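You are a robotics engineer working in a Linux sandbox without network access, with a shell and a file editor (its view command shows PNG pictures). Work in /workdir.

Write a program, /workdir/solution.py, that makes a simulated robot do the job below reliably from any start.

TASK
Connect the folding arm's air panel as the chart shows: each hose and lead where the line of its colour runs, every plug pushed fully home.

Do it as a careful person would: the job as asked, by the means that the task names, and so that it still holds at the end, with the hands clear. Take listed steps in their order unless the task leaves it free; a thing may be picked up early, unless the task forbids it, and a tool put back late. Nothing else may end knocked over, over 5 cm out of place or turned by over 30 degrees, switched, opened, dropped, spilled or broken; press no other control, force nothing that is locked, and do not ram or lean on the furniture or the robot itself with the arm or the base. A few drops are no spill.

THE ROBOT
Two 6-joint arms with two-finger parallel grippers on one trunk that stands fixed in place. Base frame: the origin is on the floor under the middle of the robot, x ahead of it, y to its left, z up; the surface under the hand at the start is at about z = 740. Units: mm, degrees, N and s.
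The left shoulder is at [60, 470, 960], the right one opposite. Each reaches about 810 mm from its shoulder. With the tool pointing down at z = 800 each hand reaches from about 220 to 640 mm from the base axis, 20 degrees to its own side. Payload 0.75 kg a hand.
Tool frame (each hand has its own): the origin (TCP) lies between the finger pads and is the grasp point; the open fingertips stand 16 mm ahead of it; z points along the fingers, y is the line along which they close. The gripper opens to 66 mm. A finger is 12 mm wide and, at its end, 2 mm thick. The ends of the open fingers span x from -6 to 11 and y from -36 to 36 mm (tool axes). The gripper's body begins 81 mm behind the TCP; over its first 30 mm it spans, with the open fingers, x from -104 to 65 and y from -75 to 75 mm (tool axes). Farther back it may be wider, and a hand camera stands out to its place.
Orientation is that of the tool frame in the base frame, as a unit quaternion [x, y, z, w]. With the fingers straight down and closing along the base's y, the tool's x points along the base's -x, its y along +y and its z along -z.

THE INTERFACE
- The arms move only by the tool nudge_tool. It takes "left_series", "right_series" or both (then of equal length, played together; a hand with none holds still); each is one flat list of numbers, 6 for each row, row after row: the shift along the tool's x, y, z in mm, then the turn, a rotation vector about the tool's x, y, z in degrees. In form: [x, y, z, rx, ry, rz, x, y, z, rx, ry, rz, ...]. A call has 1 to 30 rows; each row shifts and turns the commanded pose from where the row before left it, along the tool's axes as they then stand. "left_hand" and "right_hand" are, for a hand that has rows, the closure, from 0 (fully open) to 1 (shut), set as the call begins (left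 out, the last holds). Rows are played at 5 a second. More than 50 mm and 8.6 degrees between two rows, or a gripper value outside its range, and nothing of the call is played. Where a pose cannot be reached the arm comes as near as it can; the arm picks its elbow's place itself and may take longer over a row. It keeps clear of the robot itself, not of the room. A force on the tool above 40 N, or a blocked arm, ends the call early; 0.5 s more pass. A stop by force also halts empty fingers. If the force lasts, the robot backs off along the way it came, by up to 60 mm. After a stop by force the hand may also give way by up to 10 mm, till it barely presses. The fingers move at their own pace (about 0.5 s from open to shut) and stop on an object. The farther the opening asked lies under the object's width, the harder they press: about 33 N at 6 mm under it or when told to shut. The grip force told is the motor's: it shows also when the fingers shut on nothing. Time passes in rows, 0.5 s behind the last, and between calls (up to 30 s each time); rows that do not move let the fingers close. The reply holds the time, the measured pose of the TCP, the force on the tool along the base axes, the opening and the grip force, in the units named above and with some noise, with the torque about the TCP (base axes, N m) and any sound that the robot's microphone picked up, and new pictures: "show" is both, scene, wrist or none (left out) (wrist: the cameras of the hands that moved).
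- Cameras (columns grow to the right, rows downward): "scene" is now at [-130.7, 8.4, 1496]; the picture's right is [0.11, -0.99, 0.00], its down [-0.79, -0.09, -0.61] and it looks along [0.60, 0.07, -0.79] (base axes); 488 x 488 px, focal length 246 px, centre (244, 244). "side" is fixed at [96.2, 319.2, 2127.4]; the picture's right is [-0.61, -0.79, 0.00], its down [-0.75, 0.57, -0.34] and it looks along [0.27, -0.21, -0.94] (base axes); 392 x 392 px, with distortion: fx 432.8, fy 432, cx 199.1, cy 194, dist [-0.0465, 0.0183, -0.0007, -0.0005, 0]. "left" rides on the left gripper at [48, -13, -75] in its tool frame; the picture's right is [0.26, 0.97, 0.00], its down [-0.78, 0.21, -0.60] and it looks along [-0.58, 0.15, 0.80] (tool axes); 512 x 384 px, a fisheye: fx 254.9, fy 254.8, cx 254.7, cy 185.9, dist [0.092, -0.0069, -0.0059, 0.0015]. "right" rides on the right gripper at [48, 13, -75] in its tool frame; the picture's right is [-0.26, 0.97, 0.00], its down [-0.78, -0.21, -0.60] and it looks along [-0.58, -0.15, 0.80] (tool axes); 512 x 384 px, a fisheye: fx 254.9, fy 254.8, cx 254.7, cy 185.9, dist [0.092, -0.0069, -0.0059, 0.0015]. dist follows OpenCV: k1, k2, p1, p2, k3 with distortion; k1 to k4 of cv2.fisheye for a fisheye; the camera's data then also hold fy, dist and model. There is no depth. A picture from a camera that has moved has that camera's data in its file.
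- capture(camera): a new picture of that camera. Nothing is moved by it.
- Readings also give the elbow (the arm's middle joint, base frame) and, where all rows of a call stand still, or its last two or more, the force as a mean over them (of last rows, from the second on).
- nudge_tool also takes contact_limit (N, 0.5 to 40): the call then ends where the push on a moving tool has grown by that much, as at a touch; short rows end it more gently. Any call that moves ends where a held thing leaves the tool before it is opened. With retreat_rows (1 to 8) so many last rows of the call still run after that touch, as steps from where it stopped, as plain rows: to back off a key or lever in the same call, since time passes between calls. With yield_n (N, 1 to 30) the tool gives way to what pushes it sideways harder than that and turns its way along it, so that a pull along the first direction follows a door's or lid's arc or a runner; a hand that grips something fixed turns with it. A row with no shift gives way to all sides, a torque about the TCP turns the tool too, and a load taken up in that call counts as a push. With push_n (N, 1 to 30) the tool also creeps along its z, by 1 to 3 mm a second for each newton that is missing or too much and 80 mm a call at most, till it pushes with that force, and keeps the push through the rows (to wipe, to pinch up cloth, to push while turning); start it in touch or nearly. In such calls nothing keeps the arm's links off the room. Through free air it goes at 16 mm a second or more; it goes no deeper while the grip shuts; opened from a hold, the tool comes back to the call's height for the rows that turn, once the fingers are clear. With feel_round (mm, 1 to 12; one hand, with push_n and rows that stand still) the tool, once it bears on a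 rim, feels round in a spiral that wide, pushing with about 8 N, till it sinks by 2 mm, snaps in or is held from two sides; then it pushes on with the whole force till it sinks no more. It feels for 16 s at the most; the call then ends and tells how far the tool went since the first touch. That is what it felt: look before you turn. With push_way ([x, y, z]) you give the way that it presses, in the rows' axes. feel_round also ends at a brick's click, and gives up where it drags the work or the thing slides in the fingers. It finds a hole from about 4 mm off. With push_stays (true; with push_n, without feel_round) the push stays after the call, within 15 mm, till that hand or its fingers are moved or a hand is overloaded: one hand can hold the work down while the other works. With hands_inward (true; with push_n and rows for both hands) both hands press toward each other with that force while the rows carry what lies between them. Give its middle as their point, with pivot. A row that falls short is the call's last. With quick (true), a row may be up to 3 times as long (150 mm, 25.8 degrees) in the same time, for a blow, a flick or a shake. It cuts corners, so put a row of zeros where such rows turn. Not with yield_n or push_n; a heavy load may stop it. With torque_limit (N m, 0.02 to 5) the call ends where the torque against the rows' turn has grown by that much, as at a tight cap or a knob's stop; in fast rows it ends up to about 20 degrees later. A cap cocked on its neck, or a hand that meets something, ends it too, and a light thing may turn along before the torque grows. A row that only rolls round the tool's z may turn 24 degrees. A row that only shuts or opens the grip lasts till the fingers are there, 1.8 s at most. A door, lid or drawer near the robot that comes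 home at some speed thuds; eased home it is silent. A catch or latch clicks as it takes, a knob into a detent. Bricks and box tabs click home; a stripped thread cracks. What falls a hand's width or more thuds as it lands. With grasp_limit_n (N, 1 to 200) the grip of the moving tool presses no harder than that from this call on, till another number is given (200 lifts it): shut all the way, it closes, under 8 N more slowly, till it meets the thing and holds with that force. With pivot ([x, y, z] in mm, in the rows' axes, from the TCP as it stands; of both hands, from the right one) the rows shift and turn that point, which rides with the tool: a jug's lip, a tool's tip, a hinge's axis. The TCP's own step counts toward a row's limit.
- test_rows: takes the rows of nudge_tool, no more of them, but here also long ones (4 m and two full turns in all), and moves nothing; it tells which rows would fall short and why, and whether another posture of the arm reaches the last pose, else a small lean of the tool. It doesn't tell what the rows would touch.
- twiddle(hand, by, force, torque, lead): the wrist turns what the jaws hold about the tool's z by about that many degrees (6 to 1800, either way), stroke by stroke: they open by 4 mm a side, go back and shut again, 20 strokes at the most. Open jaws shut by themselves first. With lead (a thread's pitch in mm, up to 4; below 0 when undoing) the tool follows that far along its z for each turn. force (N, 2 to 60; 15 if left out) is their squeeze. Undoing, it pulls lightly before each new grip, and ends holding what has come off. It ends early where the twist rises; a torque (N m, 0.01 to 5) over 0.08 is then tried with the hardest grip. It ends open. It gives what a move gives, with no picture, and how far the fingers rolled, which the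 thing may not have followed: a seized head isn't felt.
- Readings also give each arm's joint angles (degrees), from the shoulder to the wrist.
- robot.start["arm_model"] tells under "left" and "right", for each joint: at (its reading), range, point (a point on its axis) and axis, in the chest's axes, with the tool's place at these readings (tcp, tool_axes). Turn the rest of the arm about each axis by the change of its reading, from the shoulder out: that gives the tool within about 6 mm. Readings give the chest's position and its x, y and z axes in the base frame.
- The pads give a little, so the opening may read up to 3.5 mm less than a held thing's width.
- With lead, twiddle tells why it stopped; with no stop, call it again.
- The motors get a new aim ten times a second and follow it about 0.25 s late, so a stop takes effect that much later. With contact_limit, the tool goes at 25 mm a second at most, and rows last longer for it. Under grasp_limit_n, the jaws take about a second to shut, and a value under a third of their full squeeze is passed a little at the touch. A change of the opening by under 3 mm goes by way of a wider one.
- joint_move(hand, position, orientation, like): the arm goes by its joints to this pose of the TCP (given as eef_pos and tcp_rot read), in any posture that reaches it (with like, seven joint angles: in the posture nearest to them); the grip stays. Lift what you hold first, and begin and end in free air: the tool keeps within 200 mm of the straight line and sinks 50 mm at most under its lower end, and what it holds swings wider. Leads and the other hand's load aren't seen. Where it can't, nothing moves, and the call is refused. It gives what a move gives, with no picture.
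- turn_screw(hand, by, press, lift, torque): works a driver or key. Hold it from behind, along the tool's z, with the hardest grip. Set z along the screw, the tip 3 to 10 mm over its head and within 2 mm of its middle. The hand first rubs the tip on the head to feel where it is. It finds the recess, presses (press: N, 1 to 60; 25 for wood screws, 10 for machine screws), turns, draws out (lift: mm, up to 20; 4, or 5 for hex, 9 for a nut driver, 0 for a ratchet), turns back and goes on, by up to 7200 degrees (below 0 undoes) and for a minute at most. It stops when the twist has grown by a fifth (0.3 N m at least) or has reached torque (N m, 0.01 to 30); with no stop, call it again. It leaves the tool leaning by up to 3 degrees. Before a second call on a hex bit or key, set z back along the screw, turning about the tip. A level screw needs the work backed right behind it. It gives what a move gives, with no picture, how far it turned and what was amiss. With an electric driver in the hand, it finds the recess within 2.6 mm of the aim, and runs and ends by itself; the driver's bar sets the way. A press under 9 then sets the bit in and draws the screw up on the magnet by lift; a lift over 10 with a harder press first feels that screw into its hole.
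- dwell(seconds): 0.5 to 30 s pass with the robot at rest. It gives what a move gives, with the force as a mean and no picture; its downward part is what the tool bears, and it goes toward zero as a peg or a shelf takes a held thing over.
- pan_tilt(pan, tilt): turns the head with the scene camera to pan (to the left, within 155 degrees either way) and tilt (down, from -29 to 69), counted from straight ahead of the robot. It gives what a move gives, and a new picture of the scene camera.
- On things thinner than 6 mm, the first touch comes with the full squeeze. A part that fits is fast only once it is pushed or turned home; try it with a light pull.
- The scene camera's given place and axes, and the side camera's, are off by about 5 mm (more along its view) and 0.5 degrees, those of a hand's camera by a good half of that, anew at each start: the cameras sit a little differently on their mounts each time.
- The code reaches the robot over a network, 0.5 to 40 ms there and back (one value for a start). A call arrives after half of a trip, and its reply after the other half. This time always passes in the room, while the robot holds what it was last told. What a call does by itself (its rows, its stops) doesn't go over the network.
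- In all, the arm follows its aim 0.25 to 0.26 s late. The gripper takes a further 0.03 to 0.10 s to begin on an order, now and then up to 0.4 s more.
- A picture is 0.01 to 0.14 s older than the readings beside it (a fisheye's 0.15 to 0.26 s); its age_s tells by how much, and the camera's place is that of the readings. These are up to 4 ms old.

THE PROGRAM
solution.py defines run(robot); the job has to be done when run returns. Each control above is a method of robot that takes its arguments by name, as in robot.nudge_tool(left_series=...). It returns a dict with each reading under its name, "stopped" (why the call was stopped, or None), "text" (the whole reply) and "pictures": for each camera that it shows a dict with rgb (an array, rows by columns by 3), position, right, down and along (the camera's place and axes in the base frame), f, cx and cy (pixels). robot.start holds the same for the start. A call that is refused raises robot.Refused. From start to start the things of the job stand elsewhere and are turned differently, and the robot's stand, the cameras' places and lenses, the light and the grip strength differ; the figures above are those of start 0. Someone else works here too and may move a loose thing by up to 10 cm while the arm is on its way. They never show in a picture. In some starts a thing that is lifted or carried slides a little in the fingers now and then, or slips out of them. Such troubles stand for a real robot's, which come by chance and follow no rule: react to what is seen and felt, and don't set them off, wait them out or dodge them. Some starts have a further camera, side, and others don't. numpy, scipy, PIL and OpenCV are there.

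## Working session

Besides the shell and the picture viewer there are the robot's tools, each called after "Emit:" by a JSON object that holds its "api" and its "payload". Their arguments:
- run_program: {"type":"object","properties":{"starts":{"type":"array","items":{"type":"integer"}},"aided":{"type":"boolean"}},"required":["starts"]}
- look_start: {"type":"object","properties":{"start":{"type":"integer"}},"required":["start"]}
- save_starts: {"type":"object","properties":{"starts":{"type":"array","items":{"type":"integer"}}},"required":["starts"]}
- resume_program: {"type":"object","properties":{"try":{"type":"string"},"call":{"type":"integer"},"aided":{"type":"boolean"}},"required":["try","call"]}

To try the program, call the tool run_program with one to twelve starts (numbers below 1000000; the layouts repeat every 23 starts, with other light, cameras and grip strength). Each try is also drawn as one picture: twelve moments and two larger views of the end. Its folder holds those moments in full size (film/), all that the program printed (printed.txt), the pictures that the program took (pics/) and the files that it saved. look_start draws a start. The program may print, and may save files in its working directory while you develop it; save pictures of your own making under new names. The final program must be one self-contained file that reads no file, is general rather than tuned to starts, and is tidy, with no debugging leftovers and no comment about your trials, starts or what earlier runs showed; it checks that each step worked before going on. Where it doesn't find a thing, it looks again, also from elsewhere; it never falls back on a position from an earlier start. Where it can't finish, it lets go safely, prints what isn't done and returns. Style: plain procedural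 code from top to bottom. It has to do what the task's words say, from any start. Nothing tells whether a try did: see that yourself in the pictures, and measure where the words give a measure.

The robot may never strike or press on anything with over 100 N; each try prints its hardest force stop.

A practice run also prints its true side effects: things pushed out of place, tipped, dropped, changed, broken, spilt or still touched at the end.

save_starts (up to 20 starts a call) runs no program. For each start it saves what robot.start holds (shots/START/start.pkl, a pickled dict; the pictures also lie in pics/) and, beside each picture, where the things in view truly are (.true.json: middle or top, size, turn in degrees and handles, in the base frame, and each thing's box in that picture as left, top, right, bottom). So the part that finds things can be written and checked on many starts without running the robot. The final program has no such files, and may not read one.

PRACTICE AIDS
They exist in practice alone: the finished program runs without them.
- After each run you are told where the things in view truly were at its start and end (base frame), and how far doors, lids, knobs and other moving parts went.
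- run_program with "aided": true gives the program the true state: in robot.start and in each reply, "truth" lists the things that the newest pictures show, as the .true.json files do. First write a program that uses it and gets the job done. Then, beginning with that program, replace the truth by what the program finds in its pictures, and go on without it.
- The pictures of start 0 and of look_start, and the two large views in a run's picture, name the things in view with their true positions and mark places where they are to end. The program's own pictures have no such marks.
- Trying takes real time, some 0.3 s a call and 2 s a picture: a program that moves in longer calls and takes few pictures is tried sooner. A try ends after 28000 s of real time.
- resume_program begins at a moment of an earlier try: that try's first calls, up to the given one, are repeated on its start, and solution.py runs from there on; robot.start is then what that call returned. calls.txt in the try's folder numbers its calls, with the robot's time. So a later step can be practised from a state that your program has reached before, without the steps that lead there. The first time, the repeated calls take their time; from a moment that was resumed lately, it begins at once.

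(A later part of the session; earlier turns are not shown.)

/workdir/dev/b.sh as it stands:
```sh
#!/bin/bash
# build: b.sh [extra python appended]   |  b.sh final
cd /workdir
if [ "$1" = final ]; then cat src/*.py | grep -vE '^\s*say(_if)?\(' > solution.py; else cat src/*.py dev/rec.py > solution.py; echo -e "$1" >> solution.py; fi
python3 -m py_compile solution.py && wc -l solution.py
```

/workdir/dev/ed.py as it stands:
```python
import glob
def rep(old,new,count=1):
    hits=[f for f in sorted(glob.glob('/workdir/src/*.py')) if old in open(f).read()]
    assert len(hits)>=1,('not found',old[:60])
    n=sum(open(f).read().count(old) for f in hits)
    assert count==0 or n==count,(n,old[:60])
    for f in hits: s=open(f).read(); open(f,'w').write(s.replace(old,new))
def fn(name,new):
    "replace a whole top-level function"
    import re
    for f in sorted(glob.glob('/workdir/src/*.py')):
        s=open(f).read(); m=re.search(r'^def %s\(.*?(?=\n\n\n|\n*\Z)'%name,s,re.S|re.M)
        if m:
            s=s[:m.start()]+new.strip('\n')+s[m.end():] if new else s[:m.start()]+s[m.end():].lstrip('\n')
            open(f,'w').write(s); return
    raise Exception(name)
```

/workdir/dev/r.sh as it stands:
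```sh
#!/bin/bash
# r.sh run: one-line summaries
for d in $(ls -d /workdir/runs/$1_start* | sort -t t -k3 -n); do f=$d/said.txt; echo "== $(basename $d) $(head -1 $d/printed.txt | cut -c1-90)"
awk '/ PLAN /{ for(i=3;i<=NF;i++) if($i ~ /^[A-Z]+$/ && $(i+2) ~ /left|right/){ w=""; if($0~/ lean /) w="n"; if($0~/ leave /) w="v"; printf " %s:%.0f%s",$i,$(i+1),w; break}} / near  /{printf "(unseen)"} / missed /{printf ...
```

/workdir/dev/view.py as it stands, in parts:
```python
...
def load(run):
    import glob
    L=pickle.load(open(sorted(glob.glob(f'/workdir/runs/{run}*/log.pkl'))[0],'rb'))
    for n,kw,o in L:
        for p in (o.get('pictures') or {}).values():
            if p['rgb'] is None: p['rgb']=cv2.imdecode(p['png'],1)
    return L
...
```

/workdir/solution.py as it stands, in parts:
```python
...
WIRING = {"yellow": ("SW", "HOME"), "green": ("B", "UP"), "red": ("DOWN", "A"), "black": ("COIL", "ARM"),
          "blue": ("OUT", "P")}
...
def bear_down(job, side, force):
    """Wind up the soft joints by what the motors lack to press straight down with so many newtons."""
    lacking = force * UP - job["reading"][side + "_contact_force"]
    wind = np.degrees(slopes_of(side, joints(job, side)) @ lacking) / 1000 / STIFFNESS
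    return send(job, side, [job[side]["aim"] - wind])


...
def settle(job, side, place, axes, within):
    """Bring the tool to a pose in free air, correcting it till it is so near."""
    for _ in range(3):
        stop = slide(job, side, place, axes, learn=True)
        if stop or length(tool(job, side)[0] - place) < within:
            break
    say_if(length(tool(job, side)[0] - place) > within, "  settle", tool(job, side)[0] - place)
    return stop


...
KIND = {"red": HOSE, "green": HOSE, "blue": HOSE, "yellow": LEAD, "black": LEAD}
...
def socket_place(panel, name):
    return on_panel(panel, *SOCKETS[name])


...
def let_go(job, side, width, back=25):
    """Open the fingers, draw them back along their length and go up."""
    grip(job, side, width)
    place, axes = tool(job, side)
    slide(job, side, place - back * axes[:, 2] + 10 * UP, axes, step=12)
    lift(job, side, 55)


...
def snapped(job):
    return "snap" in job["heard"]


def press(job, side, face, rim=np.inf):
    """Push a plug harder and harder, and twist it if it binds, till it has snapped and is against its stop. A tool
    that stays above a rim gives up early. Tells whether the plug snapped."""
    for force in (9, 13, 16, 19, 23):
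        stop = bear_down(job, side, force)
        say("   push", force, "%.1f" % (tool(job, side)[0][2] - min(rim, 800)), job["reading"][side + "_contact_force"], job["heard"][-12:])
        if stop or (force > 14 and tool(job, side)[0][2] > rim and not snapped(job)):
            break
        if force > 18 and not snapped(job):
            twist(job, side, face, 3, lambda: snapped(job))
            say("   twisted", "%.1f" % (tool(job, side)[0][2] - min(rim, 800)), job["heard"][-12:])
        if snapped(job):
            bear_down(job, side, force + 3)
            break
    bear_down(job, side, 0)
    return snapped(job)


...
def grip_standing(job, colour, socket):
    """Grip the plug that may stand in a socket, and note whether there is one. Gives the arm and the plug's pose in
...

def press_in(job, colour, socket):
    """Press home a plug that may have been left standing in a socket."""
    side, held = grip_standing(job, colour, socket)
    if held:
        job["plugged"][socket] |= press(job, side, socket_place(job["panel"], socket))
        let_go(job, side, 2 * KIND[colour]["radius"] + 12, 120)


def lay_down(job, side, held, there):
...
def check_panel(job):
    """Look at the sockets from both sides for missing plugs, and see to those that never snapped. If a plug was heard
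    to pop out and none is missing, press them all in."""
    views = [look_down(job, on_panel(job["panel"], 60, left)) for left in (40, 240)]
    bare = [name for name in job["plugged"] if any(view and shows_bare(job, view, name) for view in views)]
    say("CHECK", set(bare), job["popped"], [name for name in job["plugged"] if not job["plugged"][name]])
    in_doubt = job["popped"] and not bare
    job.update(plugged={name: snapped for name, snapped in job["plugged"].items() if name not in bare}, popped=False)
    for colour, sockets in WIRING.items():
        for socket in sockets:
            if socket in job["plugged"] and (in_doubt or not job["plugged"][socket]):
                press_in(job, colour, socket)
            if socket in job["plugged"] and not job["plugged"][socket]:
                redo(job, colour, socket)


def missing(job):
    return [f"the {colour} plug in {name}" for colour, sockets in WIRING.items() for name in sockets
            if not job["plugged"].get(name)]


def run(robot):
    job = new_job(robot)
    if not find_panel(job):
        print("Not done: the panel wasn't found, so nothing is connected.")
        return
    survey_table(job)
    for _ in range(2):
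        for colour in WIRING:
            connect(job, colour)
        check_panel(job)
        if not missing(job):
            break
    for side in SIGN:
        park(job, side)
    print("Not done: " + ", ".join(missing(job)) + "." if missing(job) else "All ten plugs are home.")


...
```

```bash
cd /workdir; dev/r.sh 032; grep RES runs/032_start*/said.txt | sed 's/runs.032_start//; s/.said.txt//'
```

```text
== 032_start200 All ten plugs are home.
 SW:6. HOME:14. B:2. UP:3. DOWN:3. A:4. COIL:4. ARM:2. OUT:1. P:2.. CHECK CHECK stand stand stand stand stand stand stand stand stand stand
== 032_start201 All ten plugs are home.
 SW:8. HOME:13. B:2. UP:9. DOWN:4. A:2. COIL:2. ARM:3. OUT:2. P:2. CHECK CHECK stand stand stand stand stand stand stand stand stand stand
== 032_start202 All ten plugs are home.
 SW:8 SW:11.! stand HOME:14. B:2. UP:3. DOWN:3. A:4. COIL:4. ARM:2. OUT:1. P:2. CHECK CHECK stand stand stand stand stand stand stand stand stand stand
== 032_start203 All ten plugs are home.
 SW:5 SW:6. HOME:8. B:2. UP:9. DOWN:3. A:3. COIL:5 COIL:6. ARM:2. OUT:2. P:2. CHECK CHECK stand stand stand stand stand stand stand stand stand stand
== 032_start204 All ten plugs are home.
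 SW:4. HOME:8. B:4. UP:17. DOWN:3. A:2. COIL:6. ARM:3. OUT:1. P:2. CHECK CHECK stand stand stand stand stand stand stand stand stand stand
== 032_start205 All ten plugs are home.
 SW:6. HOME:38v HOME:9. B:2. UP:13. DOWN:3. A:4. COIL:3. ARM:2. OUT:2. P:3. CHECK CHECK stand stand stand stand stand stand stand stand stand stand
== 032_start206 All ten plugs are home.
 SW:7. HOME:39v HOME:7. B:2. UP:9. DOWN:4. A:5. COIL:11..(slip) ARM:2. OUT:2... P:3. CHECK CHECK stand stand(pop) stand stand stand stand stand stand stand stand
== 032_start207 All ten plugs are home.
 SW:2. HOME:8. B:4. UP:6. DOWN:11(miss) DOWN:16(miss) DOWN:32n(miss) DOWN:33n. A:5. COIL:6. ARM:4.. OUT:1. P:3. CHECK CHECK stand stand stand stand stand stand stand stand stand stand
== 032_start208 All ten plugs are home.
 SW:6. HOME:41v HOME:33n. B:2. UP:3. DOWN:3. A:3. COIL:1. ARM:2. OUT:2. P:4. CHECK CHECK stand stand stand stand stand stand stand stand stand stand
== 032_start209 All ten plugs are home.
 SW:4. HOME:16. B:2. UP:5. DOWN:2. A:3. COIL:2. ARM:2. OUT:1... P:2. CHECK CHECK stand stand stand stand stand stand stand stand stand stand
== 032_start210 All ten plugs are home.
 SW:7. HOME:11. B:2 B:2. UP:4. DOWN:3. A:5. COIL:4. ARM:2. OUT:1. P:2. CHECK CHECK stand stand stand stand stand stand stand stand stand stand
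== 032_start211 All ten plugs are home.
 SW:5. HOME:15. B:2. UP:9. DOWN:3. A:3. COIL:2. ARM:2. OUT:3. P:3. CHECK CHECK stand stand stand stand stand stand stand stand stand stand
200:RES before SW:y798 HOME:y799 B:g796 UP:g796 DOWN:r796 A:r796 COIL:b799 ARM:b799 OUT:b796 P:b796 562.6
200:RES after  SW:y798 HOME:y798 B:g796 UP:g796 DOWN:r796 A:r796 COIL:b798 ARM:b799 OUT:b796 P:b796 987.2 [] False
201:RES before SW:y799 HOME:y799 B:g796 UP:g796 DOWN:r796 A:r796 COIL:b798 ARM:b798 OUT:b796 P:b796 573.8
201:RES after  SW:y798 HOME:y799 B:g796 UP:g796 DOWN:r796 A:r796 COIL:b798 ARM:b799 OUT:b796 P:b796 999.6 [] False
202:RES before SW:y798 HOME:y799 B:g796 UP:g796 DOWN:r796 A:r796 COIL:b798 ARM:b798 OUT:b796 P:b796 564.0
202:RES after  SW:y798 HOME:y798 B:g796 UP:g796 DOWN:r796 A:r796 COIL:b798 ARM:b799 OUT:b796 P:b796 986.7 [] False
203:RES before SW:y798 HOME:y798 B:g796 UP:g796 DOWN:r796 A:r796 COIL:b798 ARM:b799 OUT:b796 P:b796 547.1
203:RES after  SW:y799 HOME:y799 B:g796 UP:g796 DOWN:r796 A:r796 COIL:b798 ARM:b798 OUT:b796 P:b796 968.8 [] False
204:RES before SW:y798 HOME:y799 B:g796 UP:g796 DOWN:r796 A:r796 COIL:b798 ARM:b798 OUT:b796 P:b796 551.6
204:RES after  SW:y798 HOME:y798 B:g796 UP:g796 DOWN:r796 A:r796 COIL:b798 ARM:b799 OUT:b796 P:b796 966.4 [] False
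205:RES before SW:- HOME:- B:- UP:- DOWN:- A:- COIL:- ARM:- OUT:b796 P:- 602.3
205:RES after  SW:- HOME:- B:- UP:- DOWN:- A:- COIL:- ARM:- OUT:b796 P:- 1039.5 [] False
206:RES before SW:y799 HOME:y799 B:g796 UP:g796 DOWN:r796 A:r796 COIL:b799 ARM:b798 OUT:b796 P:b796 643.8
206:RES after  SW:y798 HOME:y799 B:g796 UP:g796 DOWN:r796 A:- COIL:b798 ARM:b798 OUT:b796 P:b796 1046.4 ['the red plug in A'] True
207:RES before SW:y798 HOME:y798 B:g796 UP:g796 DOWN:r797 A:r796 COIL:b799 ARM:b798 OUT:b796 P:b796 705.5
207:RES after  SW:y799 HOME:y798 B:g797 UP:g796 DOWN:r796 A:r796 COIL:b798 ARM:b798 OUT:b796 P:b796 1118.8 [] False
208:RES before SW:- HOME:y799 B:g796 UP:- DOWN:- A:r796 COIL:b798 ARM:b798 OUT:b796 P:b796 608.5
208:RES after  SW:- HOME:y799 B:g796 UP:- DOWN:- A:r796 COIL:b798 ARM:- OUT:b796 P:b796 1023.0 ['the yellow plug in SW'] False
209:RES before SW:y798 HOME:y798 B:g796 UP:g796 DOWN:r796 A:r796 COIL:b798 ARM:b798 OUT:b796 P:b796 577.3
209:RES after  SW:y798 HOME:y799 B:g796 UP:g796 DOWN:r796 A:r796 COIL:b798 ARM:b799 OUT:b796 P:b796 1004.5 [] False
210:RES before SW:y798 HOME:y799 B:g796 UP:g796 DOWN:r796 A:r796 COIL:b798 ARM:b799 OUT:b796 P:b796 595.6
210:RES after  SW:y799 HOME:y799 B:g796 UP:g796 DOWN:r796 A:r796 COIL:b798 ARM:b798 OUT:b796 P:b796 973.6 [] False
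211:RES before SW:y798 HOME:y799 B:g796 UP:g796 DOWN:r796 A:r796 COIL:b798 ARM:b799 OUT:b796 P:b796 551.3
211:RES after  SW:y798 HOME:y799 B:g796 UP:g796 DOWN:r796 A:r796 COIL:b798 ARM:b798 OUT:b796 P:b796 978.1 [] False
```

```bash
cd /workdir; cat dev/q.sh dev/ps.sh; cat > dev/hist.py <<'EOF'
import pickle,sys,numpy as np
run,x,y=sys.argv[1],float(sys.argv[2]),float(sys.argv[3])
L=pickle.load(open('/workdir/runs/%s/log.pkl'%run.replace('s','_start'),'rb'))
last=None;out=[]
for i,(n,k,o) in enumerate(L):
    for t in o.get('truth') or []:
        if 'plug' in t['name'] and np.hypot(t['centre'][0]-x,t['centre'][1]-y)<8 and t['centre'][2]<812:
            s='%d/%d'%(t['centre'][2],t['tilt'])
            if s!=last: out.append('%d:%s'%(i,s))
            last=s
print(' '.join(out))
EOF
python3 dev/hist.py 032s205 580 43; python3 dev/hist.py 032s208 580 143; grep -E "PLAN|STANDING|CHECK|\[[0-9]+\]|plug in|gripped" runs/032_start208/said.txt | cut -c1-170
```

```text
#!/bin/bash
# q.sh run from to : compact log (empty searches collapsed)
d=$(ls -d /workdir/runs/$1|head -1); f=$d/said.txt; [ -f $f ] || f=$d/printed.txt
awk -v a=${2:-0} -v b=${3:-99999} '{n=$1; gsub(/[\[\]]/,"",n); if(n+0>0) cur=n+0; if(cur>=a&&cur<=b) print}' $f | grep -vE 'search [a-z]+ \[[^]]*\]  ?(T.*)?$' | sed -e "s/' since the first touch'/went/; s/, 'd in row.*//; s/it sank and bears again.*commanded pos/SANK/; s/  */ /g" | cut -c1-${4:-150}
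#!/bin/bash
# ps.sh run socket : pushes at a socket
/workdir/dev/q.sh $1 0 9999 200 | awk -v s="plug in $2 " 'index($0,s){on=1} on&&/search|STANDING/{on=0} on' | grep -E "dab|push|held|socket|plug in" | sed -E 's/ None t.*//; s/ T[0-9]+,-?[0-9]+,(79[5-9]|800)\/[0-4] / /' | awk '/push/{printf " %s@%s",$3,$4; next}/held/{printf "\n%s a%s y%s %s %s",$1,$10,$8,$11,$13; next}/socket|dab/{$1="";printf "%s",$0; next}{printf "\n%s",$0}' | cut -c1-190; echo
68:810/1 69:807/1 70:804/1 71:803/1 72:799/1 73:798/1 421:798/2 423:799/6 428:799/7 429:798/3 430:799/9 431:799/4 432:799/10 433:799/6 434:799/11 437:799/8 438:799/14 439:799/10 440:799/16 441:799/13 442:799/15 443:799/14 444:800/3 531:800/2
70:810/0 71:807/1 72:805/1 73:802/4 74:799/7 75:799/6 76:799/5 77:799/4 93:799/3 428:799/5 430:799/7 431:799/5 432:799/4 452:799/3 497:799/14 498:799/16 499:799/17 500:800/4 504:800/5 505:800/3 506:800/12 507:800/4 508:800/13 509:800/4 510:800/13 511:800/5 512:800/4 514:800/14 515:800/4 516:800/15 517:800/4 518:800/16 519:800/6 521:800/13 522:801/4
47 PLAN yel707.4,295.3,746.7 h-62 r2 s0.57 SW 5.6 left (20, 0, 37) straight None t 80.2
60  plug in SW left cost 2.1 8.0
   [74] None {'heard': 'snap'}
81 PLAN yel592.4,369.3,747.1 h103 r1 s0.68 HOME 40.6 left (0, 0, 5) leave yel348.3,-1.0,746.4 h-150 r0 s0.00 t 132.3
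100 PLAN yel364.9,14.1,745.9 h-150 r1 s0.58 HOME 32.8 right (0, -12, 5) lean yel370.0,42.0,746.4 h90 r0 s0.00 t 162.0
122  plug in HOME right cost 2.8 64.0
   [134] None {'heard': 'snap'}
141 PLAN gre325.5,-141.6,748.0 h114 r-0 s0.82 B 1.6 right (0, 0, 37) straight None t 225.8
151  plug in B right cost 1.5 96.0
   [165] None {'heard': 'snap'}
180 PLAN gre228.0,136.5,746.5 h154 r2 s0.67 UP 3.3 left (0, 0, 37) straight None t 283.3
191  plug in UP left cost 3.0 -8.0
   [203] None {'heard': 'snap'}
210 PLAN red536.0,330.1,747.9 h-78 r0 s0.79 DOWN 2.8 left (0, 0, 45) straight None t 321.5
221  plug in DOWN left cost 1.4 8.0
   [237] None {'heard': 'snap'}
245 PLAN red452.8,325.4,747.5 h161 r0 s0.72 A 3.3 left (0, 0, 29) straight None t 369.7
256  plug in A left cost 2.1 -8.0
   [270] None {'heard': 'snap'}
279 PLAN bla449.1,-192.6,746.9 h100 r-2 s0.89 COIL 1.4 right (0, 0, 37) straight None t 413.5
289  plug in COIL right cost 1.0 -4.0
   [304] None {'heard': 'snap'}
311 PLAN bla313.4,-163.4,746.7 h170 r-1 s0.90 ARM 2.1 right (0, 0, 37) straight None t 460.3
321  plug in ARM right cost 1.6 64.0
   [332] None {'heard': 'snap'}
341 PLAN blu344.3,185.3,746.8 h-91 r2 s0.78 OUT 1.5 left (0, 0, 37) straight None t 500.0
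352  plug in OUT left cost 0.9 12.0
   [367] None {'heard': 'snap'}
374 PLAN blu446.7,353.6,747.9 h117 r-0 s0.66 P 3.7 left (20, 0, 29) straight None t 548.5
385  plug in P left cost 1.7 -8.0
   [399] None {'heard': 'snap'}
413 CHECK set() False []
424 CHECK set() True []
424  STANDING yellow SW left 20.0 4.4 T580,-55,799/3 T579,143,799/3
430   gripped 17.1 F[-4.  3.  5.]
433  STANDING yellow HOME right 88.0 8.2 T580,-55,799/3 T581,144,799/4
440   gripped 11.9 F[-6. -4.  3.]
463  STANDING green B right 4.0 0.9 T458,-24,796/1 T579,86,796/2
468   gripped 13.9 F[ -6. -11.   5.]
491  STANDING green UP left -56.0 2.2 T458,-24,796/0 T579,86,796/1
500   gripped 13.9 F[1. 2. 8.]
523  STANDING red DOWN left -64.0 0.8 T458,24,796/2 T580,200,796/0
530   gripped 14.8 F[-2.  0.  7.]
553  STANDING red A left 0.0 1.3 T458,24,796/1 T580,200,796/2
560   gripped 13.9 F[-3.  3.  6.]
583  STANDING black COIL right 0.0 0.6 T579,-96,799/3 T458,-88,798/0
592   gripped 11.6 F[-1. -2. -1.]
615  STANDING black ARM right 64.0 1.2 T579,-96,799/3 T458,-88,798/0
620   gripped 11.9 F[-6. -4.  4.]
643  STANDING blue OUT left 8.0 0.5 T458,72,796/1 T458,150,796/0
652   gripped 13.6 F[ 3. -3. -1.]
675  STANDING blue P left -8.0 0.9 T458,72,796/1 T458,150,796/1
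680   gripped 13.9 F[-5.  6.  6.]
RES after  SW:- HOME:y799 B:g796 UP:- DOWN:- A:r796 COIL:b798 ARM:- OUT:b796 P:b796 1023.0 ['the yellow plug in SW'] False
```

```bash
cd /workdir; dev/q.sh 032_start202 46 110 190; echo; dev/q.sh 032_start206 290 345 170
```

```text
47 search yellow [623. 329. 740.] yel663.0,309.7,745.2 h-111 r-2 s0.58 yel619.9,327.8,745.3 h-109 r-2 s0.53 T629,321,746/90 T673,301,746/90
47 PLAN yel663.0,309.7,745.2 h-111 r-2 s0.58 SW 7.5 left (38, 0, 45) straight None t 80.6
49 near yel666.1,306.2,745.8 h-113 r-5 s0.80 T629,321,746/90 T673,301,746/90
49 PLAN yel666.1,306.3,746.4 h-113 r0 s0.80 SW 11.3 left (38, 12, 37) straight None t 87.6
51 near yel664.2,306.5,743.9 h-113 r-2 s0.83 T629,321,746/90 T673,301,746/90
55 over yel665.1,307.4,746.3 h-112 r-5 s0.80
58 down [ 1.7 -0. 0.8] F[2. 1. 5.]
61 held along 22.1 perp -14.3 y 1.8 a 53.0 s0.71 o11.5 T673,301,791/90 Ta50
61 plug in SW left cost 1.6 8.0
61 trail [ 608.9 388. 1040. ] 18.0 0.19675315443220892 0.2643704124412541
66 held along 22.5 perp -14.8 y 1.7 a 53.1 s0.65 o11.2 T584,139,852/6
66 socket [-0.6 -0.9 -0.8] 2 True
68 held along 22.4 perp -15.1 y 1.8 a 53.0 s0.73 o11.2 T582,138,824/6
68 socket [-0.7 0.1 -0.8] 3 True
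72 dab [ 0.3 -0.5 3.1]
74 push 9 11.7 [0.1, -0.6, 7.5] 
75 push 13 9.9 [-1.7, 1.0, 13.3] 
76 push 16 9.3 [-0.5, -1.3, 14.6] 
 [77] the force on the tool passed its limit at 40 N (the readings are from {'d in row 2 (left hand)': 'the force on the tool passed its limit at 40 N (the readings are from after the stop);
77 push 19 1.0 [-3.6, 4.1, 5.6] 
80 pulled 27.8 [2.5, -3.3, -3.9] 
83 STANDING yellow SW left 12.0 0.8 T544,331,747/90 T582,143,802/6
89 gripped 11.2 F[-9. 6. 3.]
90 push 9 13.0 [-0.6, 0.5, 10.7] 
91 push 13 12.8 [3.2, -3.0, 13.5] 
92 push 16 12.5 [0.7, -0.3, 13.1] 
 [93] None {'heard': 'snap'}
93 push 19 8.3 [2.7, -2.6, 15.9] snap
100 search yellow [599. 319. 740.] yel534.5,339.6,746.0 h134 r0 s0.88 T544,330,747/90 T580,143,798/0
100 PLAN yel534.5,339.6,746.0 h134 r0 s0.88 HOME 14.4 left (-20, 0, 29) straight None t 149.1
102 near yel537.6,340.7,746.1 h133 r-1 s0.92 T544,330,747/90 T580,143,798/0
104 over yel538.1,340.0,746.4 h133 r0 s0.85
107 down [ 0. 0.5 -0.6] F[ 5. -4. 8.]
110 held along 25.2 perp -7.8 y 1.0 a 62.2 s0.85 o11.5 T544,336,790/93 Ta63
110 plug in HOME left cost 9.3 -24.0

290 push 9 22.2 [-0.3, 1.9, 8.7] 
291 push 13 21.8 [0.9, 1.5, 12.5] 
292 push 16 21.8 [0.2, 1.9, 15.1] 
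296 held along 28.3 perp -11.7 y -0.1 a 49.8 s0.63 o11.6 T460,-189,824/1
296 socket [-0.7 0.6 -0. ] 2 True
300 dab [-0.6 -0.5 1.3]
302 push 9 20.3 [1.9, 1.6, 4.5] 
303 push 13 17.5 [-1.1, 0.0, 13.2] 
304 push 16 17.1 [-1.6, 0.1, 15.7] 
305 push 19 16.8 [-0.8, 0.3, 18.1] 
 [308] None {'heard': 'snap'}
309 twisted 10.6 snap
 [310] the held thing left the tool; the commanded pose is now the measured {' in row 2 (right hand)': 'the held thing left the tool; the commanded pose is now the measur
317 search black [ 430. -356. 740.] bla321.9,-208.6,746.5 h153 r-1 s0.67 T322,-207,747/90 T458,-189,799/4
317 PLAN bla321.9,-208.6,746.5 h153 r-1 s0.67 ARM 2.4 right (0, 0, 37) straight None t 469.9
319 near bla321.0,-207.5,746.5 h155 r-1 s0.76 T322,-207,747/90 T458,-189,799/4
321 over bla322.2,-206.5,746.6 h154 r-0 s0.75
324 down [-0. 0.9 -0.2] F[-2. -3. 6.]
327 held along 24.5 perp -7.0 y -0.7 a 52.8 s0.71 o11.6 T321,-210,799/90 Ta54
327 plug in ARM right cost 1.1 60.0
329 held along 23.0 perp -6.4 y 1.4 a 56.3 s0.63 o11.6 T579,-194,849/1
329 socket [-1.7 1.7 -1.1] 3 False
331 held along 23.0 perp -5.7 y 1.6 a 52.8 s0.61 o11.6 T580,-195,819/3
331 socket [-2.4 1.3 -0.6] 3 True
334 dab [-0.5 0.5 1. ]
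336 push 9 14.5 [6.1, 2.9, 7.4] 
337 push 13 12.5 [1.1, 1.5, 9.5] 
338 push 16 12.1 [6.8, 4.2, 12.9] 
 [339] None {'heard': 'snap'}
339 push 19 7.6 [9.2, 4.4, 11.5] snap
```

```bash
cd /workdir/dev; cat > e.py <<'EOF'
from ed import *
rep("            bear_down(job, side, force + 3)\n","            bear_down(job, side, 18)\n")
fn("press_in",'''def press_in(job, colour, socket):
    """Press home a plug that may have been left standing in a socket. Tells whether it snapped just now."""
    side, held = grip_standing(job, colour, socket)
    if held:
        job["plugged"][socket] |= press(job, side, socket_place(job["panel"], socket))
        let_go(job, side, 2 * KIND[colour]["radius"] + 12, 120)
    return bool(held) and snapped(job)
''')
rep('''    to pop out and none is missing, press them all in."""''','''    to pop out and none is missing, press one after the other till it is found."""''')
rep('''                press_in(job, colour, socket)
            if socket in job["plugged"] and not''','''                in_doubt = not press_in(job, colour, socket) and in_doubt
            if socket in job["plugged"] and not''')
rep('''    for _ in range(2):
        for colour in WIRING:''','''    for _ in range(3):
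        for colour in WIRING:''')
rep('''        if not missing(job):
            break''','''        if not missing(job) and not job["popped"]:
            break''')
EOF
python3 e.py; cd ..; dev/b.sh final; awk 'length>120' solution.py; grep -nE "say|truth|tplugs|note\(" solution.py; python3 -m pyflakes solution.py 2>&1 | head; mkdir -p old/v12; cp src/*.py old/v12/; cp solution.py old/v12_final.py; md5sum solution.py
```

```text
1539 solution.py
python3.13: No module named pyflakes
0aa1e0af5ea80d2ccdd11dadeb49cadf  solution.py
```

Emit:
{"api": "run_program", "payload": {"starts": [127,128,129,130,131,132,133,134,135,136,137,138]}}

```text
start 127: the program ran to its end; ended at 550 s after 390 calls; force stops 0; side effects: none; picture: runs/033_start127/film.png
truly, at the start (base frame, mm): blue hose middle [391.0, 341.0, 743.0]; blue hose plug middle [323.0, 251.0, 747.0], turned 149.0 degrees; blue hose plug middle [367.0, 231.0, 747.0], turned 150.0 degrees; red hose middle [506.0, 460.0, 743.0]; red hose plug middle [471.0, 353.0, 747.0], turned 1.0 degrees; red hose plug middle [518.0, 348.0, 747.0], turned 3.0 degrees; green hose middle [441.0, -333.0, 743.0]; green hose plug middle [390.0, -233.0, 747.0], turned 19.0 degrees; green hose plug middle [436.0, -221.0, 747.0], turned 24.0 degrees; black lead middle [557.0, -338.0, 743.0]; black lead plug middle [575.0, -229.0, 746.0], turned -14.0 degrees; black lead plug middle [620.0, -247.0, 746.0], turned -6.0 degrees; yellow lead middle [682.0, 445.0, 743.0]; yellow lead plug middle [604.0, 367.0, 746.0], turned 105.0 degrees; yellow lead plug middle [645.0, 341.0, 746.0], turned 75.0 degrees
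truly, at the end (base frame, mm): blue hose middle [516.0, 120.0, 845.0]; blue hose plug middle [458.0, 72.0, 796.0], turned 124.0 degrees; blue hose plug middle [458.0, 150.0, 796.0], turned -159.0 degrees; red hose middle [524.0, 134.0, 812.0]; red hose plug middle [457.0, 24.0, 796.0], turned 109.0 degrees; red hose plug middle [580.0, 200.0, 796.0], turned -178.0 degrees; green hose middle [556.0, -1.0, 821.0]; green hose plug middle [458.0, -25.0, 796.0], turned 96.0 degrees; green hose plug middle [579.0, 86.0, 796.0], turned -132.0 degrees; black lead middle [541.0, -112.0, 803.0]; black lead plug middle [580.0, -97.0, 799.0], turned 118.0 degrees; black lead plug middle [458.0, -88.0, 798.0], turned -9.0 degrees; yellow lead middle [615.0, 44.0, 849.0]; yellow lead plug middle [579.0, -53.0, 799.0], turned 92.0 degrees; yellow lead plug middle [579.0, 143.0, 798.0], turned -163.0 degrees
All ten plugs are home.

start 128: the program ran to its end; ended at 542 s after 381 calls; force stops 0; side effects: none; picture: runs/033_start128/film.png
truly, at the start (base frame, mm): blue hose middle [250.0, 335.0, 743.0]; blue hose plug middle [290.0, 229.0, 747.0], turned -153.0 degrees; blue hose plug middle [330.0, 255.0, 747.0], turned -152.0 degrees; red hose middle [444.0, 456.0, 743.0]; red hose plug middle [430.0, 345.0, 747.0], turned 12.0 degrees; red hose plug middle [478.0, 349.0, 747.0], turned 14.0 degrees; green hose middle [237.0, -186.0, 743.0]; green hose plug middle [275.0, -81.0, 747.0], turned -28.0 degrees; green hose plug middle [316.0, -106.0, 747.0], turned -23.0 degrees; black lead middle [483.0, -287.0, 743.0]; black lead plug middle [510.0, -180.0, 746.0], turned -19.0 degrees; black lead plug middle [553.0, -202.0, 746.0], turned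 -11.0 degrees; yellow lead middle [574.0, 437.0, 743.0]; yellow lead plug middle [567.0, 327.0, 746.0], turned 146.0 degrees; yellow lead plug middle [614.0, 333.0, 746.0], turned 116.0 degrees
truly, at the end (base frame, mm): blue hose middle [516.0, 117.0, 847.0]; blue hose plug middle [457.0, 72.0, 796.0], turned 124.0 degrees; blue hose plug middle [458.0, 150.0, 796.0], turned -177.0 degrees; red hose middle [518.0, 136.0, 812.0]; red hose plug middle [458.0, 24.0, 796.0], turned 125.0 degrees; red hose plug middle [580.0, 200.0, 796.0], turned -166.0 degrees; green hose middle [538.0, 18.0, 805.0]; green hose plug middle [458.0, -24.0, 796.0], turned 101.0 degrees; green hose plug middle [579.0, 86.0, 796.0], turned -152.0 degrees; black lead middle [559.0, -80.0, 828.0]; black lead plug middle [580.0, -95.0, 799.0], turned 113.0 degrees; black lead plug middle [458.0, -88.0, 798.0], turned -4.0 degrees; yellow lead middle [610.0, 44.0, 859.0]; yellow lead plug middle [579.0, -53.0, 799.0], turned 56.0 degrees; yellow lead plug middle [579.0, 143.0, 799.0], turned -170.0 degrees
All ten plugs are home.

start 129: the program ran to its end; ended at 637 s after 453 calls; force stops 0; side effects: none; picture: runs/033_start129/film.png
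truly, at the start (base frame, mm): blue hose middle [331.0, 381.0, 743.0]; blue hose plug middle [379.0, 279.0, 747.0], turned -149.0 degrees; blue hose plug middle [417.0, 308.0, 747.0], turned -148.0 degrees; red hose middle [478.0, 448.0, 743.0]; red hose plug middle [471.0, 336.0, 747.0], turned 16.0 degrees; red hose plug middle [519.0, 342.0, 747.0], turned 17.0 degrees; green hose middle [282.0, -189.0, 743.0]; green hose plug middle [281.0, -76.0, 747.0], turned -8.0 degrees; green hose plug middle [328.0, -86.0, 747.0], turned -2.0 degrees; black lead middle [617.0, -301.0, 743.0]; black lead plug middle [580.0, -197.0, 746.0], turned 15.0 degrees; black lead plug middle [628.0, -191.0, 746.0], turned 23.0 degrees; yellow lead middle [582.0, 400.0, 743.0]; yellow lead plug middle [564.0, 291.0, 746.0], turned 140.0 degrees; yellow lead plug middle [612.0, 293.0, 746.0], turned 111.0 degrees; chart middle [778.0, 78.0, 873.0], turned -84.0 degrees
truly, at the end (base frame, mm): blue hose middle [516.0, 108.0, 828.0]; blue hose plug middle [458.0, 72.0, 796.0], turned 109.0 degrees; blue hose plug middle [458.0, 150.0, 796.0], turned -166.0 degrees; red hose middle [530.0, 128.0, 808.0]; red hose plug middle [458.0, 24.0, 796.0], turned 118.0 degrees; red hose plug middle [580.0, 200.0, 796.0], turned 179.0 degrees; green hose middle [538.0, 28.0, 805.0]; green hose plug middle [458.0, -24.0, 796.0], turned 87.0 degrees; green hose plug middle [579.0, 86.0, 796.0], turned -145.0 degrees; black lead middle [559.0, -78.0, 829.0]; black lead plug middle [580.0, -96.0, 798.0], turned 123.0 degrees; black lead plug middle [459.0, -88.0, 798.0], turned 1.0 degrees; yellow lead middle [616.0, 43.0, 848.0]; yellow lead plug middle [580.0, -54.0, 798.0], turned 80.0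 degrees; yellow lead plug middle [580.0, 143.0, 798.0], turned -179.0 degrees
All ten plugs are home.

start 130: the program ran to its end; ended at 740 s after 488 calls; force stops 0; side effects: none; picture: runs/033_start130/film.png
truly, at the start (base frame, mm): blue hose middle [446.0, 332.0, 743.0]; blue hose plug middle [391.0, 234.0, 747.0], turned 157.0 degrees; blue hose plug middle [437.0, 220.0, 747.0], turned 158.0 degrees; red hose middle [534.0, 366.0, 743.0]; red hose plug middle [493.0, 261.0, 747.0], turned 6.0 degrees; red hose plug middle [540.0, 253.0, 747.0], turned 1.0 degrees; green hose middle [333.0, -360.0, 743.0]; green hose plug middle [271.0, -267.0, 747.0], turned 25.0 degrees; green hose plug middle [316.0, -249.0, 747.0], turned 31.0 degrees; black lead middle [600.0, -438.0, 743.0]; black lead plug middle [554.0, -337.0, 746.0], turned 20.0 degrees; black lead plug middle [601.0, -327.0, 746.0], turned 28.0 degrees; yellow lead middle [580.0, 298.0, 744.0]; yellow lead plug middle [600.0, 189.0, 746.0], turned -157.0 degrees; yellow lead plug middle [644.0, 208.0, 746.0], turned -158.0 degrees
truly, at the end (base frame, mm): blue hose middle [516.0, 17.0, 844.0]; blue hose plug middle [458.0, -28.0, 796.0], turned 126.0 degrees; blue hose plug middle [458.0, 50.0, 796.0], turned -168.0 degrees; red hose middle [544.0, -4.0, 848.0]; red hose plug middle [579.0, 100.0, 796.0], turned 11.0 degrees; red hose plug middle [458.0, -76.0, 796.0], turned -136.0 degrees; green hose middle [560.0, -79.0, 838.0]; green hose plug middle [458.0, -124.0, 796.0], turned 102.0 degrees; green hose plug middle [580.0, -15.0, 797.0], turned 21.0 degrees; black lead middle [545.0, -213.0, 805.0]; black lead plug middle [580.0, -196.0, 798.0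], turned 100.0 degrees; black lead plug middle [458.0, -188.0, 798.0], turned -16.0 degrees; yellow lead middle [564.0, -36.0, 804.0]; yellow lead plug middle [579.0, -155.0, 799.0], turned -146.0 degrees; yellow lead plug middle [580.0, 43.0, 798.0], turned -175.0 degrees
All ten plugs are home.

start 131: the program ran to its end; ended at 548 s after 383 calls; force stops 0; side effects: none; picture: runs/033_start131/film.png
truly, at the start (base frame, mm): blue hose middle [423.0, 440.0, 743.0]; blue hose plug middle [394.0, 331.0, 747.0], turned 171.0 degrees; blue hose plug middle [442.0, 329.0, 747.0], turned 172.0 degrees; red hose middle [520.0, 434.0, 743.0]; red hose plug middle [495.0, 325.0, 747.0], turned 7.0 degrees; red hose plug middle [543.0, 324.0, 747.0], turned 8.0 degrees; green hose middle [395.0, -223.0, 744.0]; green hose plug middle [329.0, -131.0, 747.0], turned -157.0 degrees; green hose plug middle [373.0, -112.0, 747.0], turned -157.0 degrees; black lead middle [423.0, -305.0, 743.0]; black lead plug middle [450.0, -198.0, 746.0], turned -18.0 degrees; black lead plug middle [493.0, -220.0, 746.0], turned -3.0 degrees; yellow lead middle [648.0, 433.0, 743.0]; yellow lead plug middle [655.0, 322.0, 746.0], turned 153.0 degrees; yellow lead plug middle [701.0, 335.0, 746.0], turned 123.0 degrees
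truly, at the end (base frame, mm): blue hose middle [516.0, 119.0, 846.0]; blue hose plug middle [458.0, 72.0, 796.0], turned 129.0 degrees; blue hose plug middle [458.0, 150.0, 796.0], turned -169.0 degrees; red hose middle [525.0, 130.0, 806.0]; red hose plug middle [457.0, 24.0, 796.0], turned 125.0 degrees; red hose plug middle [580.0, 200.0, 796.0], turned -168.0 degrees; green hose middle [558.0, -1.0, 821.0]; green hose plug middle [458.0, -24.0, 796.0], turned 91.0 degrees; green hose plug middle [580.0, 86.0, 796.0], turned -129.0 degrees; black lead middle [556.0, -83.0, 829.0]; black lead plug middle [579.0, -97.0, 799.0], turned 121.0 degrees; black lead plug middle [458.0, -88.0, 798.0], turned -13.0 degrees; yellow lead middle [617.0, 42.0, 847.0]; yellow lead plug middle [579.0, -53.0, 799.0], turned 100.0 degrees; yellow lead plug middle [580.0, 143.0, 798.0], turned -176.0 degrees
All ten plugs are home.

start 132: the program ran to its end; ended at 596 s after 404 calls; force stops 0; side effects: none; picture: runs/033_start132/film.png
truly, at the start (base frame, mm): blue hose middle [273.0, 335.0, 743.0]; blue hose plug middle [313.0, 229.0, 747.0], turned -153.0 degrees; blue hose plug middle [353.0, 255.0, 747.0], turned -152.0 degrees; red hose middle [522.0, 415.0, 743.0]; red hose plug middle [504.0, 304.0, 747.0], turned 10.0 degrees; red hose plug middle [552.0, 306.0, 747.0], turned 12.0 degrees; green hose middle [346.0, -214.0, 743.0]; green hose plug middle [319.0, -105.0, 747.0], turned 6.0 degrees; green hose plug middle [367.0, -103.0, 747.0], turned 11.0 degrees; black lead middle [544.0, -303.0, 743.0]; black lead plug middle [588.0, -202.0, 746.0], turned -28.0 degrees; black lead plug middle [627.0, -230.0, 746.0], turned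 -20.0 degrees; yellow lead middle [684.0, 415.0, 743.0]; yellow lead plug middle [654.0, 308.0, 746.0], turned 134.0 degrees; yellow lead plug middle [702.0, 305.0, 746.0], turned 104.0 degrees; chart middle [775.0, -7.0, 873.0], turned -89.0 degrees
truly, at the end (base frame, mm): blue hose middle [518.0, 117.0, 848.0]; blue hose plug middle [458.0, 72.0, 796.0], turned 109.0 degrees; blue hose plug middle [458.0, 150.0, 796.0], turned -175.0 degrees; red hose middle [530.0, 131.0, 809.0]; red hose plug middle [580.0, 200.0, 796.0], turned 172.0 degrees; red hose plug middle [458.0, 24.0, 796.0], turned -126.0 degrees; green hose middle [555.0, -1.0, 824.0]; green hose plug middle [458.0, -24.0, 796.0], turned 91.0 degrees; green hose plug middle [579.0, 86.0, 796.0], turned -164.0 degrees; black lead middle [563.0, -76.0, 843.0]; black lead plug middle [579.0, -96.0, 798.0], turned 113.0 degrees; black lead plug middle [458.0, -88.0, 798.0], turned -10.0 degrees; yellow lead middle [615.0, 42.0, 848.0]; yellow lead plug middle [579.0, -53.0, 799.0], turned 46.0 degrees; yellow lead plug middle [580.0, 142.0, 799.0], turned -175.0 degrees
All ten plugs are home.

start 133: the program ran to its end; ended at 563 s after 398 calls; force stops 0; side effects: none; picture: runs/033_start133/film.png
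truly, at the start (base frame, mm): blue hose middle [444.0, 408.0, 744.0]; blue hose plug middle [369.0, 329.0, 747.0], turned -27.0 degrees; blue hose plug middle [410.0, 296.0, 747.0], turned -28.0 degrees; red hose middle [478.0, 416.0, 744.0]; red hose plug middle [462.0, 299.0, 748.0], turned -172.0 degrees; red hose plug middle [514.0, 313.0, 747.0], turned 8.0 degrees; green hose middle [395.0, -287.0, 743.0]; green hose plug middle [336.0, -192.0, 747.0], turned 23.0 degrees; green hose plug middle [382.0, -176.0, 747.0], turned 29.0 degrees; black lead middle [614.0, -346.0, 743.0]; black lead plug middle [571.0, -244.0, 746.0], turned 18.0 degrees; black lead plug middle [618.0, -236.0, 746.0], turned 26.0 degrees; yellow lead middle [694.0, 410.0, 743.0]; yellow lead plug middle [629.0, 321.0, 746.0], turned 113.0 degrees; yellow lead plug middle [673.0, 301.0, 746.0], turned 84.0 degrees
truly, at the end (base frame, mm): blue hose middle [454.0, 157.0, 812.0]; blue hose plug middle [458.0, 72.0, 796.0], turned 159.0 degrees; blue hose plug middle [458.0, 150.0, 796.0], turned 3.0 degrees; red hose middle [526.0, 128.0, 806.0]; red hose plug middle [457.0, 24.0, 796.0], turned 131.0 degrees; red hose plug middle [580.0, 200.0, 796.0], turned -176.0 degrees; green hose middle [559.0, 3.0, 856.0]; green hose plug middle [458.0, -24.0, 796.0], turned 91.0 degrees; green hose plug middle [580.0, 86.0, 796.0], turned 5.0 degrees; black lead middle [551.0, -110.0, 810.0]; black lead plug middle [580.0, -96.0, 798.0], turned 110.0 degrees; black lead plug middle [458.0, -88.0, 798.0], turned -10.0 degrees; yellow lead middle [613.0, 44.0, 853.0]; yellow lead plug middle [580.0, -54.0, 798.0], turned 95.0 degrees; yellow lead plug middle [579.0, 143.0, 799.0], turned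 -167.0 degrees
All ten plugs are home.

start 134: the program ran to its end; ended at 553 s after 375 calls; force stops 0; side effects: none; picture: runs/033_start134/film.png
truly, at the start (base frame, mm): blue hose middle [297.0, 315.0, 743.0]; blue hose plug middle [308.0, 203.0, 747.0], turned -168.0 degrees; blue hose plug middle [353.0, 217.0, 747.0], turned -168.0 degrees; red hose middle [537.0, 419.0, 743.0]; red hose plug middle [497.0, 313.0, 747.0], turned -1.0 degrees; red hose plug middle [544.0, 306.0, 747.0], turned 0.0 degrees; green hose middle [397.0, -299.0, 743.0]; green hose plug middle [351.0, -196.0, 747.0], turned 16.0 degrees; green hose plug middle [398.0, -186.0, 747.0], turned 21.0 degrees; black lead middle [627.0, -288.0, 743.0]; black lead plug middle [546.0, -212.0, 746.0], turned 42.0 degrees; black lead plug middle [586.0, -185.0, 746.0], turned 50.0 degrees; yellow lead middle [652.0, 416.0, 743.0]; yellow lead plug middle [602.0, 317.0, 746.0], turned 123.0 degrees; yellow lead plug middle [649.0, 305.0, 746.0], turned 93.0 degrees
truly, at the end (base frame, mm): blue hose middle [516.0, 117.0, 846.0]; blue hose plug middle [457.0, 72.0, 796.0], turned 122.0 degrees; blue hose plug middle [458.0, 150.0, 796.0], turned -169.0 degrees; red hose middle [527.0, 131.0, 809.0]; red hose plug middle [458.0, 24.0, 796.0], turned 107.0 degrees; red hose plug middle [580.0, 200.0, 796.0], turned -169.0 degrees; green hose middle [558.0, 5.0, 852.0]; green hose plug middle [458.0, -24.0, 796.0], turned 91.0 degrees; green hose plug middle [579.0, 86.0, 796.0], turned -1.0 degrees; black lead middle [555.0, -78.0, 828.0]; black lead plug middle [580.0, -96.0, 798.0], turned 121.0 degrees; black lead plug middle [457.0, -88.0, 799.0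], turned -12.0 degrees; yellow lead middle [617.0, 42.0, 839.0]; yellow lead plug middle [579.0, -53.0, 799.0], turned 93.0 degrees; yellow lead plug middle [580.0, 143.0, 798.0], turned -167.0 degrees
All ten plugs are home.

start 135: the program ran to its end; ended at 564 s after 394 calls; force stops 0; side effects: none; picture: runs/033_start135/film.png
truly, at the start (base frame, mm): blue hose middle [357.0, 362.0, 743.0]; blue hose plug middle [305.0, 261.0, 747.0], turned 159.0 degrees; blue hose plug middle [352.0, 249.0, 747.0], turned 160.0 degrees; red hose middle [484.0, 481.0, 743.0]; red hose plug middle [485.0, 368.0, 747.0], turned 21.0 degrees; red hose plug middle [532.0, 379.0, 747.0], turned 22.0 degrees; green hose middle [268.0, -231.0, 743.0]; green hose plug middle [287.0, -120.0, 747.0], turned -18.0 degrees; green hose plug middle [331.0, -138.0, 747.0], turned -13.0 degrees; black lead middle [626.0, -284.0, 743.0]; black lead plug middle [549.0, -205.0, 746.0], turned 39.0 degrees; black lead plug middle [590.0, -180.0, 746.0], turned 47.0 degrees; yellow lead middle [630.0, 489.0, 743.0]; yellow lead plug middle [597.0, 384.0, 746.0], turned 132.0 degrees; yellow lead plug middle [645.0, 379.0, 746.0], turned 102.0 degrees
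truly, at the end (base frame, mm): blue hose middle [514.0, 167.0, 856.0]; blue hose plug middle [458.0, 122.0, 796.0], turned 126.0 degrees; blue hose plug middle [458.0, 200.0, 796.0], turned -164.0 degrees; red hose middle [519.0, 185.0, 812.0]; red hose plug middle [457.0, 74.0, 796.0], turned 122.0 degrees; red hose plug middle [579.0, 250.0, 796.0], turned -166.0 degrees; green hose middle [543.0, 51.0, 837.0]; green hose plug middle [458.0, 26.0, 796.0], turned 94.0 degrees; green hose plug middle [580.0, 136.0, 796.0], turned 113.0 degrees; black lead middle [559.0, -29.0, 828.0]; black lead plug middle [580.0, -47.0, 799.0], turned 109.0 degrees; black lead plug middle [458.0, -38.0, 798.0], turned 2.0 degrees; yellow lead middle [614.0, 94.0, 853.0]; yellow lead plug middle [580.0, -4.0, 798.0], turned 104.0 degrees; yellow lead plug middle [580.0, 193.0, 798.0], turned -175.0 degrees
All ten plugs are home.

start 136: the program ran to its end; ended at 595 s after 414 calls; force stops 0; side effects: none; picture: runs/033_start136/film.png
truly, at the start (base frame, mm): blue hose middle [399.0, 318.0, 743.0]; blue hose plug middle [390.0, 205.0, 747.0], turned -178.0 degrees; blue hose plug middle [438.0, 212.0, 747.0], turned -177.0 degrees; red hose middle [496.0, 339.0, 743.0]; red hose plug middle [482.0, 227.0, 747.0], turned 12.0 degrees; red hose plug middle [529.0, 231.0, 747.0], turned 14.0 degrees; green hose middle [295.0, -332.0, 743.0]; green hose plug middle [280.0, -220.0, 747.0], turned -1.0 degrees; green hose plug middle [328.0, -224.0, 747.0], turned 5.0 degrees; black lead middle [577.0, -405.0, 743.0]; black lead plug middle [542.0, -300.0, 746.0], turned 14.0 degrees; black lead plug middle [589.0, -295.0, 746.0], turned 22.0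 degrees; yellow lead middle [585.0, 300.0, 743.0]; yellow lead plug middle [580.0, 190.0, 746.0], turned 147.0 degrees; yellow lead plug middle [627.0, 198.0, 746.0], turned 117.0 degrees; chart middle [755.0, 33.0, 873.0], turned -90.0 degrees
truly, at the end (base frame, mm): blue hose middle [517.0, 16.0, 847.0]; blue hose plug middle [457.0, -28.0, 796.0], turned 117.0 degrees; blue hose plug middle [458.0, 50.0, 796.0], turned -177.0 degrees; red hose middle [528.0, 28.0, 806.0]; red hose plug middle [458.0, -76.0, 796.0], turned 111.0 degrees; red hose plug middle [580.0, 100.0, 796.0], turned -179.0 degrees; green hose middle [538.0, -71.0, 820.0]; green hose plug middle [458.0, -124.0, 796.0], turned 99.0 degrees; green hose plug middle [580.0, -14.0, 797.0], turned 166.0 degrees; black lead middle [559.0, -184.0, 828.0]; black lead plug middle [580.0, -197.0, 798.0], turned 105.0 degrees; black lead plug middle [458.0, -188.0, 798.0], turned -3.0 degrees; yellow lead middle [566.0, -36.0, 802.0]; yellow lead plug middle [579.0, -155.0, 799.0], turned -133.0 degrees; yellow lead plug middle [579.0, 43.0, 799.0], turned 180.0 degrees
All ten plugs are home.

start 137: the program ran to its end; ended at 607 s after 405 calls; force stops 0; side effects: none; picture: runs/033_start137/film.png
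truly, at the start (base frame, mm): blue hose middle [454.0, 315.0, 743.0]; blue hose plug middle [378.0, 233.0, 747.0], turned 144.0 degrees; blue hose plug middle [419.0, 208.0, 747.0], turned 144.0 degrees; red hose middle [572.0, 291.0, 744.0]; red hose plug middle [493.0, 210.0, 747.0], turned 146.0 degrees; red hose plug middle [534.0, 184.0, 747.0], turned 143.0 degrees; green hose middle [323.0, -289.0, 743.0]; green hose plug middle [300.0, -178.0, 747.0], turned 3.0 degrees; green hose plug middle [348.0, -179.0, 747.0], turned 9.0 degrees; black lead middle [698.0, -380.0, 743.0]; black lead plug middle [628.0, -294.0, 746.0], turned 34.0 degrees; black lead plug middle [671.0, -273.0, 746.0], turned 42.0 degrees; yellow lead middle [636.0, 350.0, 743.0]; yellow lead plug middle [592.0, 249.0, 746.0], turned 123.0 degrees; yellow lead plug middle [639.0, 240.0, 746.0], turned 99.0 degrees
truly, at the end (base frame, mm): blue hose middle [515.0, 1.0, 837.0]; blue hose plug middle [457.0, -28.0, 796.0], turned 86.0 degrees; blue hose plug middle [458.0, 50.0, 796.0], turned -171.0 degrees; red hose middle [542.0, 11.0, 876.0]; red hose plug middle [458.0, -76.0, 796.0], turned 131.0 degrees; red hose plug middle [580.0, 100.0, 796.0], turned 14.0 degrees; green hose middle [556.0, -69.0, 817.0]; green hose plug middle [458.0, -124.0, 796.0], turned 103.0 degrees; green hose plug middle [580.0, -14.0, 796.0], turned -19.0 degrees; black lead middle [561.0, -178.0, 827.0]; black lead plug middle [581.0, -195.0, 798.0], turned 102.0 degrees; black lead plug middle [457.0, -188.0, 799.0], turned -28.0 degrees; yellow lead middle [564.0, -36.0, 806.0]; yellow lead plug middle [580.0, -155.0, 799.0], turned -123.0 degrees; yellow lead plug middle [580.0, 43.0, 798.0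], turned -166.0 degrees
All ten plugs are home.

start 138: the program ran to its end; ended at 864 s after 581 calls; force stops 1, the hardest at 56 N; side effects: none; picture: runs/033_start138/film.png
truly, at the start (base frame, mm): blue hose middle [403.0, 392.0, 743.0]; blue hose plug middle [338.0, 300.0, 747.0], turned 150.0 degrees; blue hose plug middle [383.0, 281.0, 747.0], turned 149.0 degrees; red hose middle [471.0, 469.0, 746.0]; red hose plug middle [476.0, 354.0, 747.0], turned -168.0 degrees; red hose plug middle [517.0, 370.0, 747.0], turned -170.0 degrees; green hose middle [297.0, -236.0, 743.0]; green hose plug middle [342.0, -133.0, 747.0], turned -32.0 degrees; green hose plug middle [381.0, -162.0, 747.0], turned -27.0 degrees; black lead middle [647.0, -289.0, 743.0]; black lead plug middle [594.0, -192.0, 746.0], turned 24.0 degrees; black lead plug middle [641.0, -179.0, 746.0], turned 32.0 degrees; yellow lead middle [550.0, 445.0, 745.0]; yellow lead plug middle [591.0, 344.0, 746.0], turned 34.0 degrees; yellow lead plug middle [633.0, 370.0, 746.0], turned 35.0 degrees
truly, at the end (base frame, mm): blue hose middle [504.0, 165.0, 808.0]; blue hose plug middle [458.0, 122.0, 796.0], turned 92.0 degrees; blue hose plug middle [458.0, 200.0, 796.0], turned -160.0 degrees; red hose middle [538.0, 179.0, 831.0]; red hose plug middle [580.0, 249.0, 796.0], turned 165.0 degrees; red hose plug middle [458.0, 75.0, 797.0], turned 23.0 degrees; green hose middle [547.0, 71.0, 802.0]; green hose plug middle [458.0, 26.0, 797.0], turned 98.0 degrees; green hose plug middle [580.0, 136.0, 796.0], turned 58.0 degrees; black lead middle [540.0, 11.0, 830.0]; black lead plug middle [580.0, -45.0, 798.0], turned 110.0 degrees; black lead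 plug middle [458.0, -38.0, 798.0], turned -13.0 degrees; yellow lead middle [575.0, 139.0, 834.0]; yellow lead plug middle [581.0, -3.0, 799.0], turned 165.0 degrees; yellow lead plug middle [580.0, 194.0, 799.0], turned -171.0 degrees
All ten plugs are home.
```

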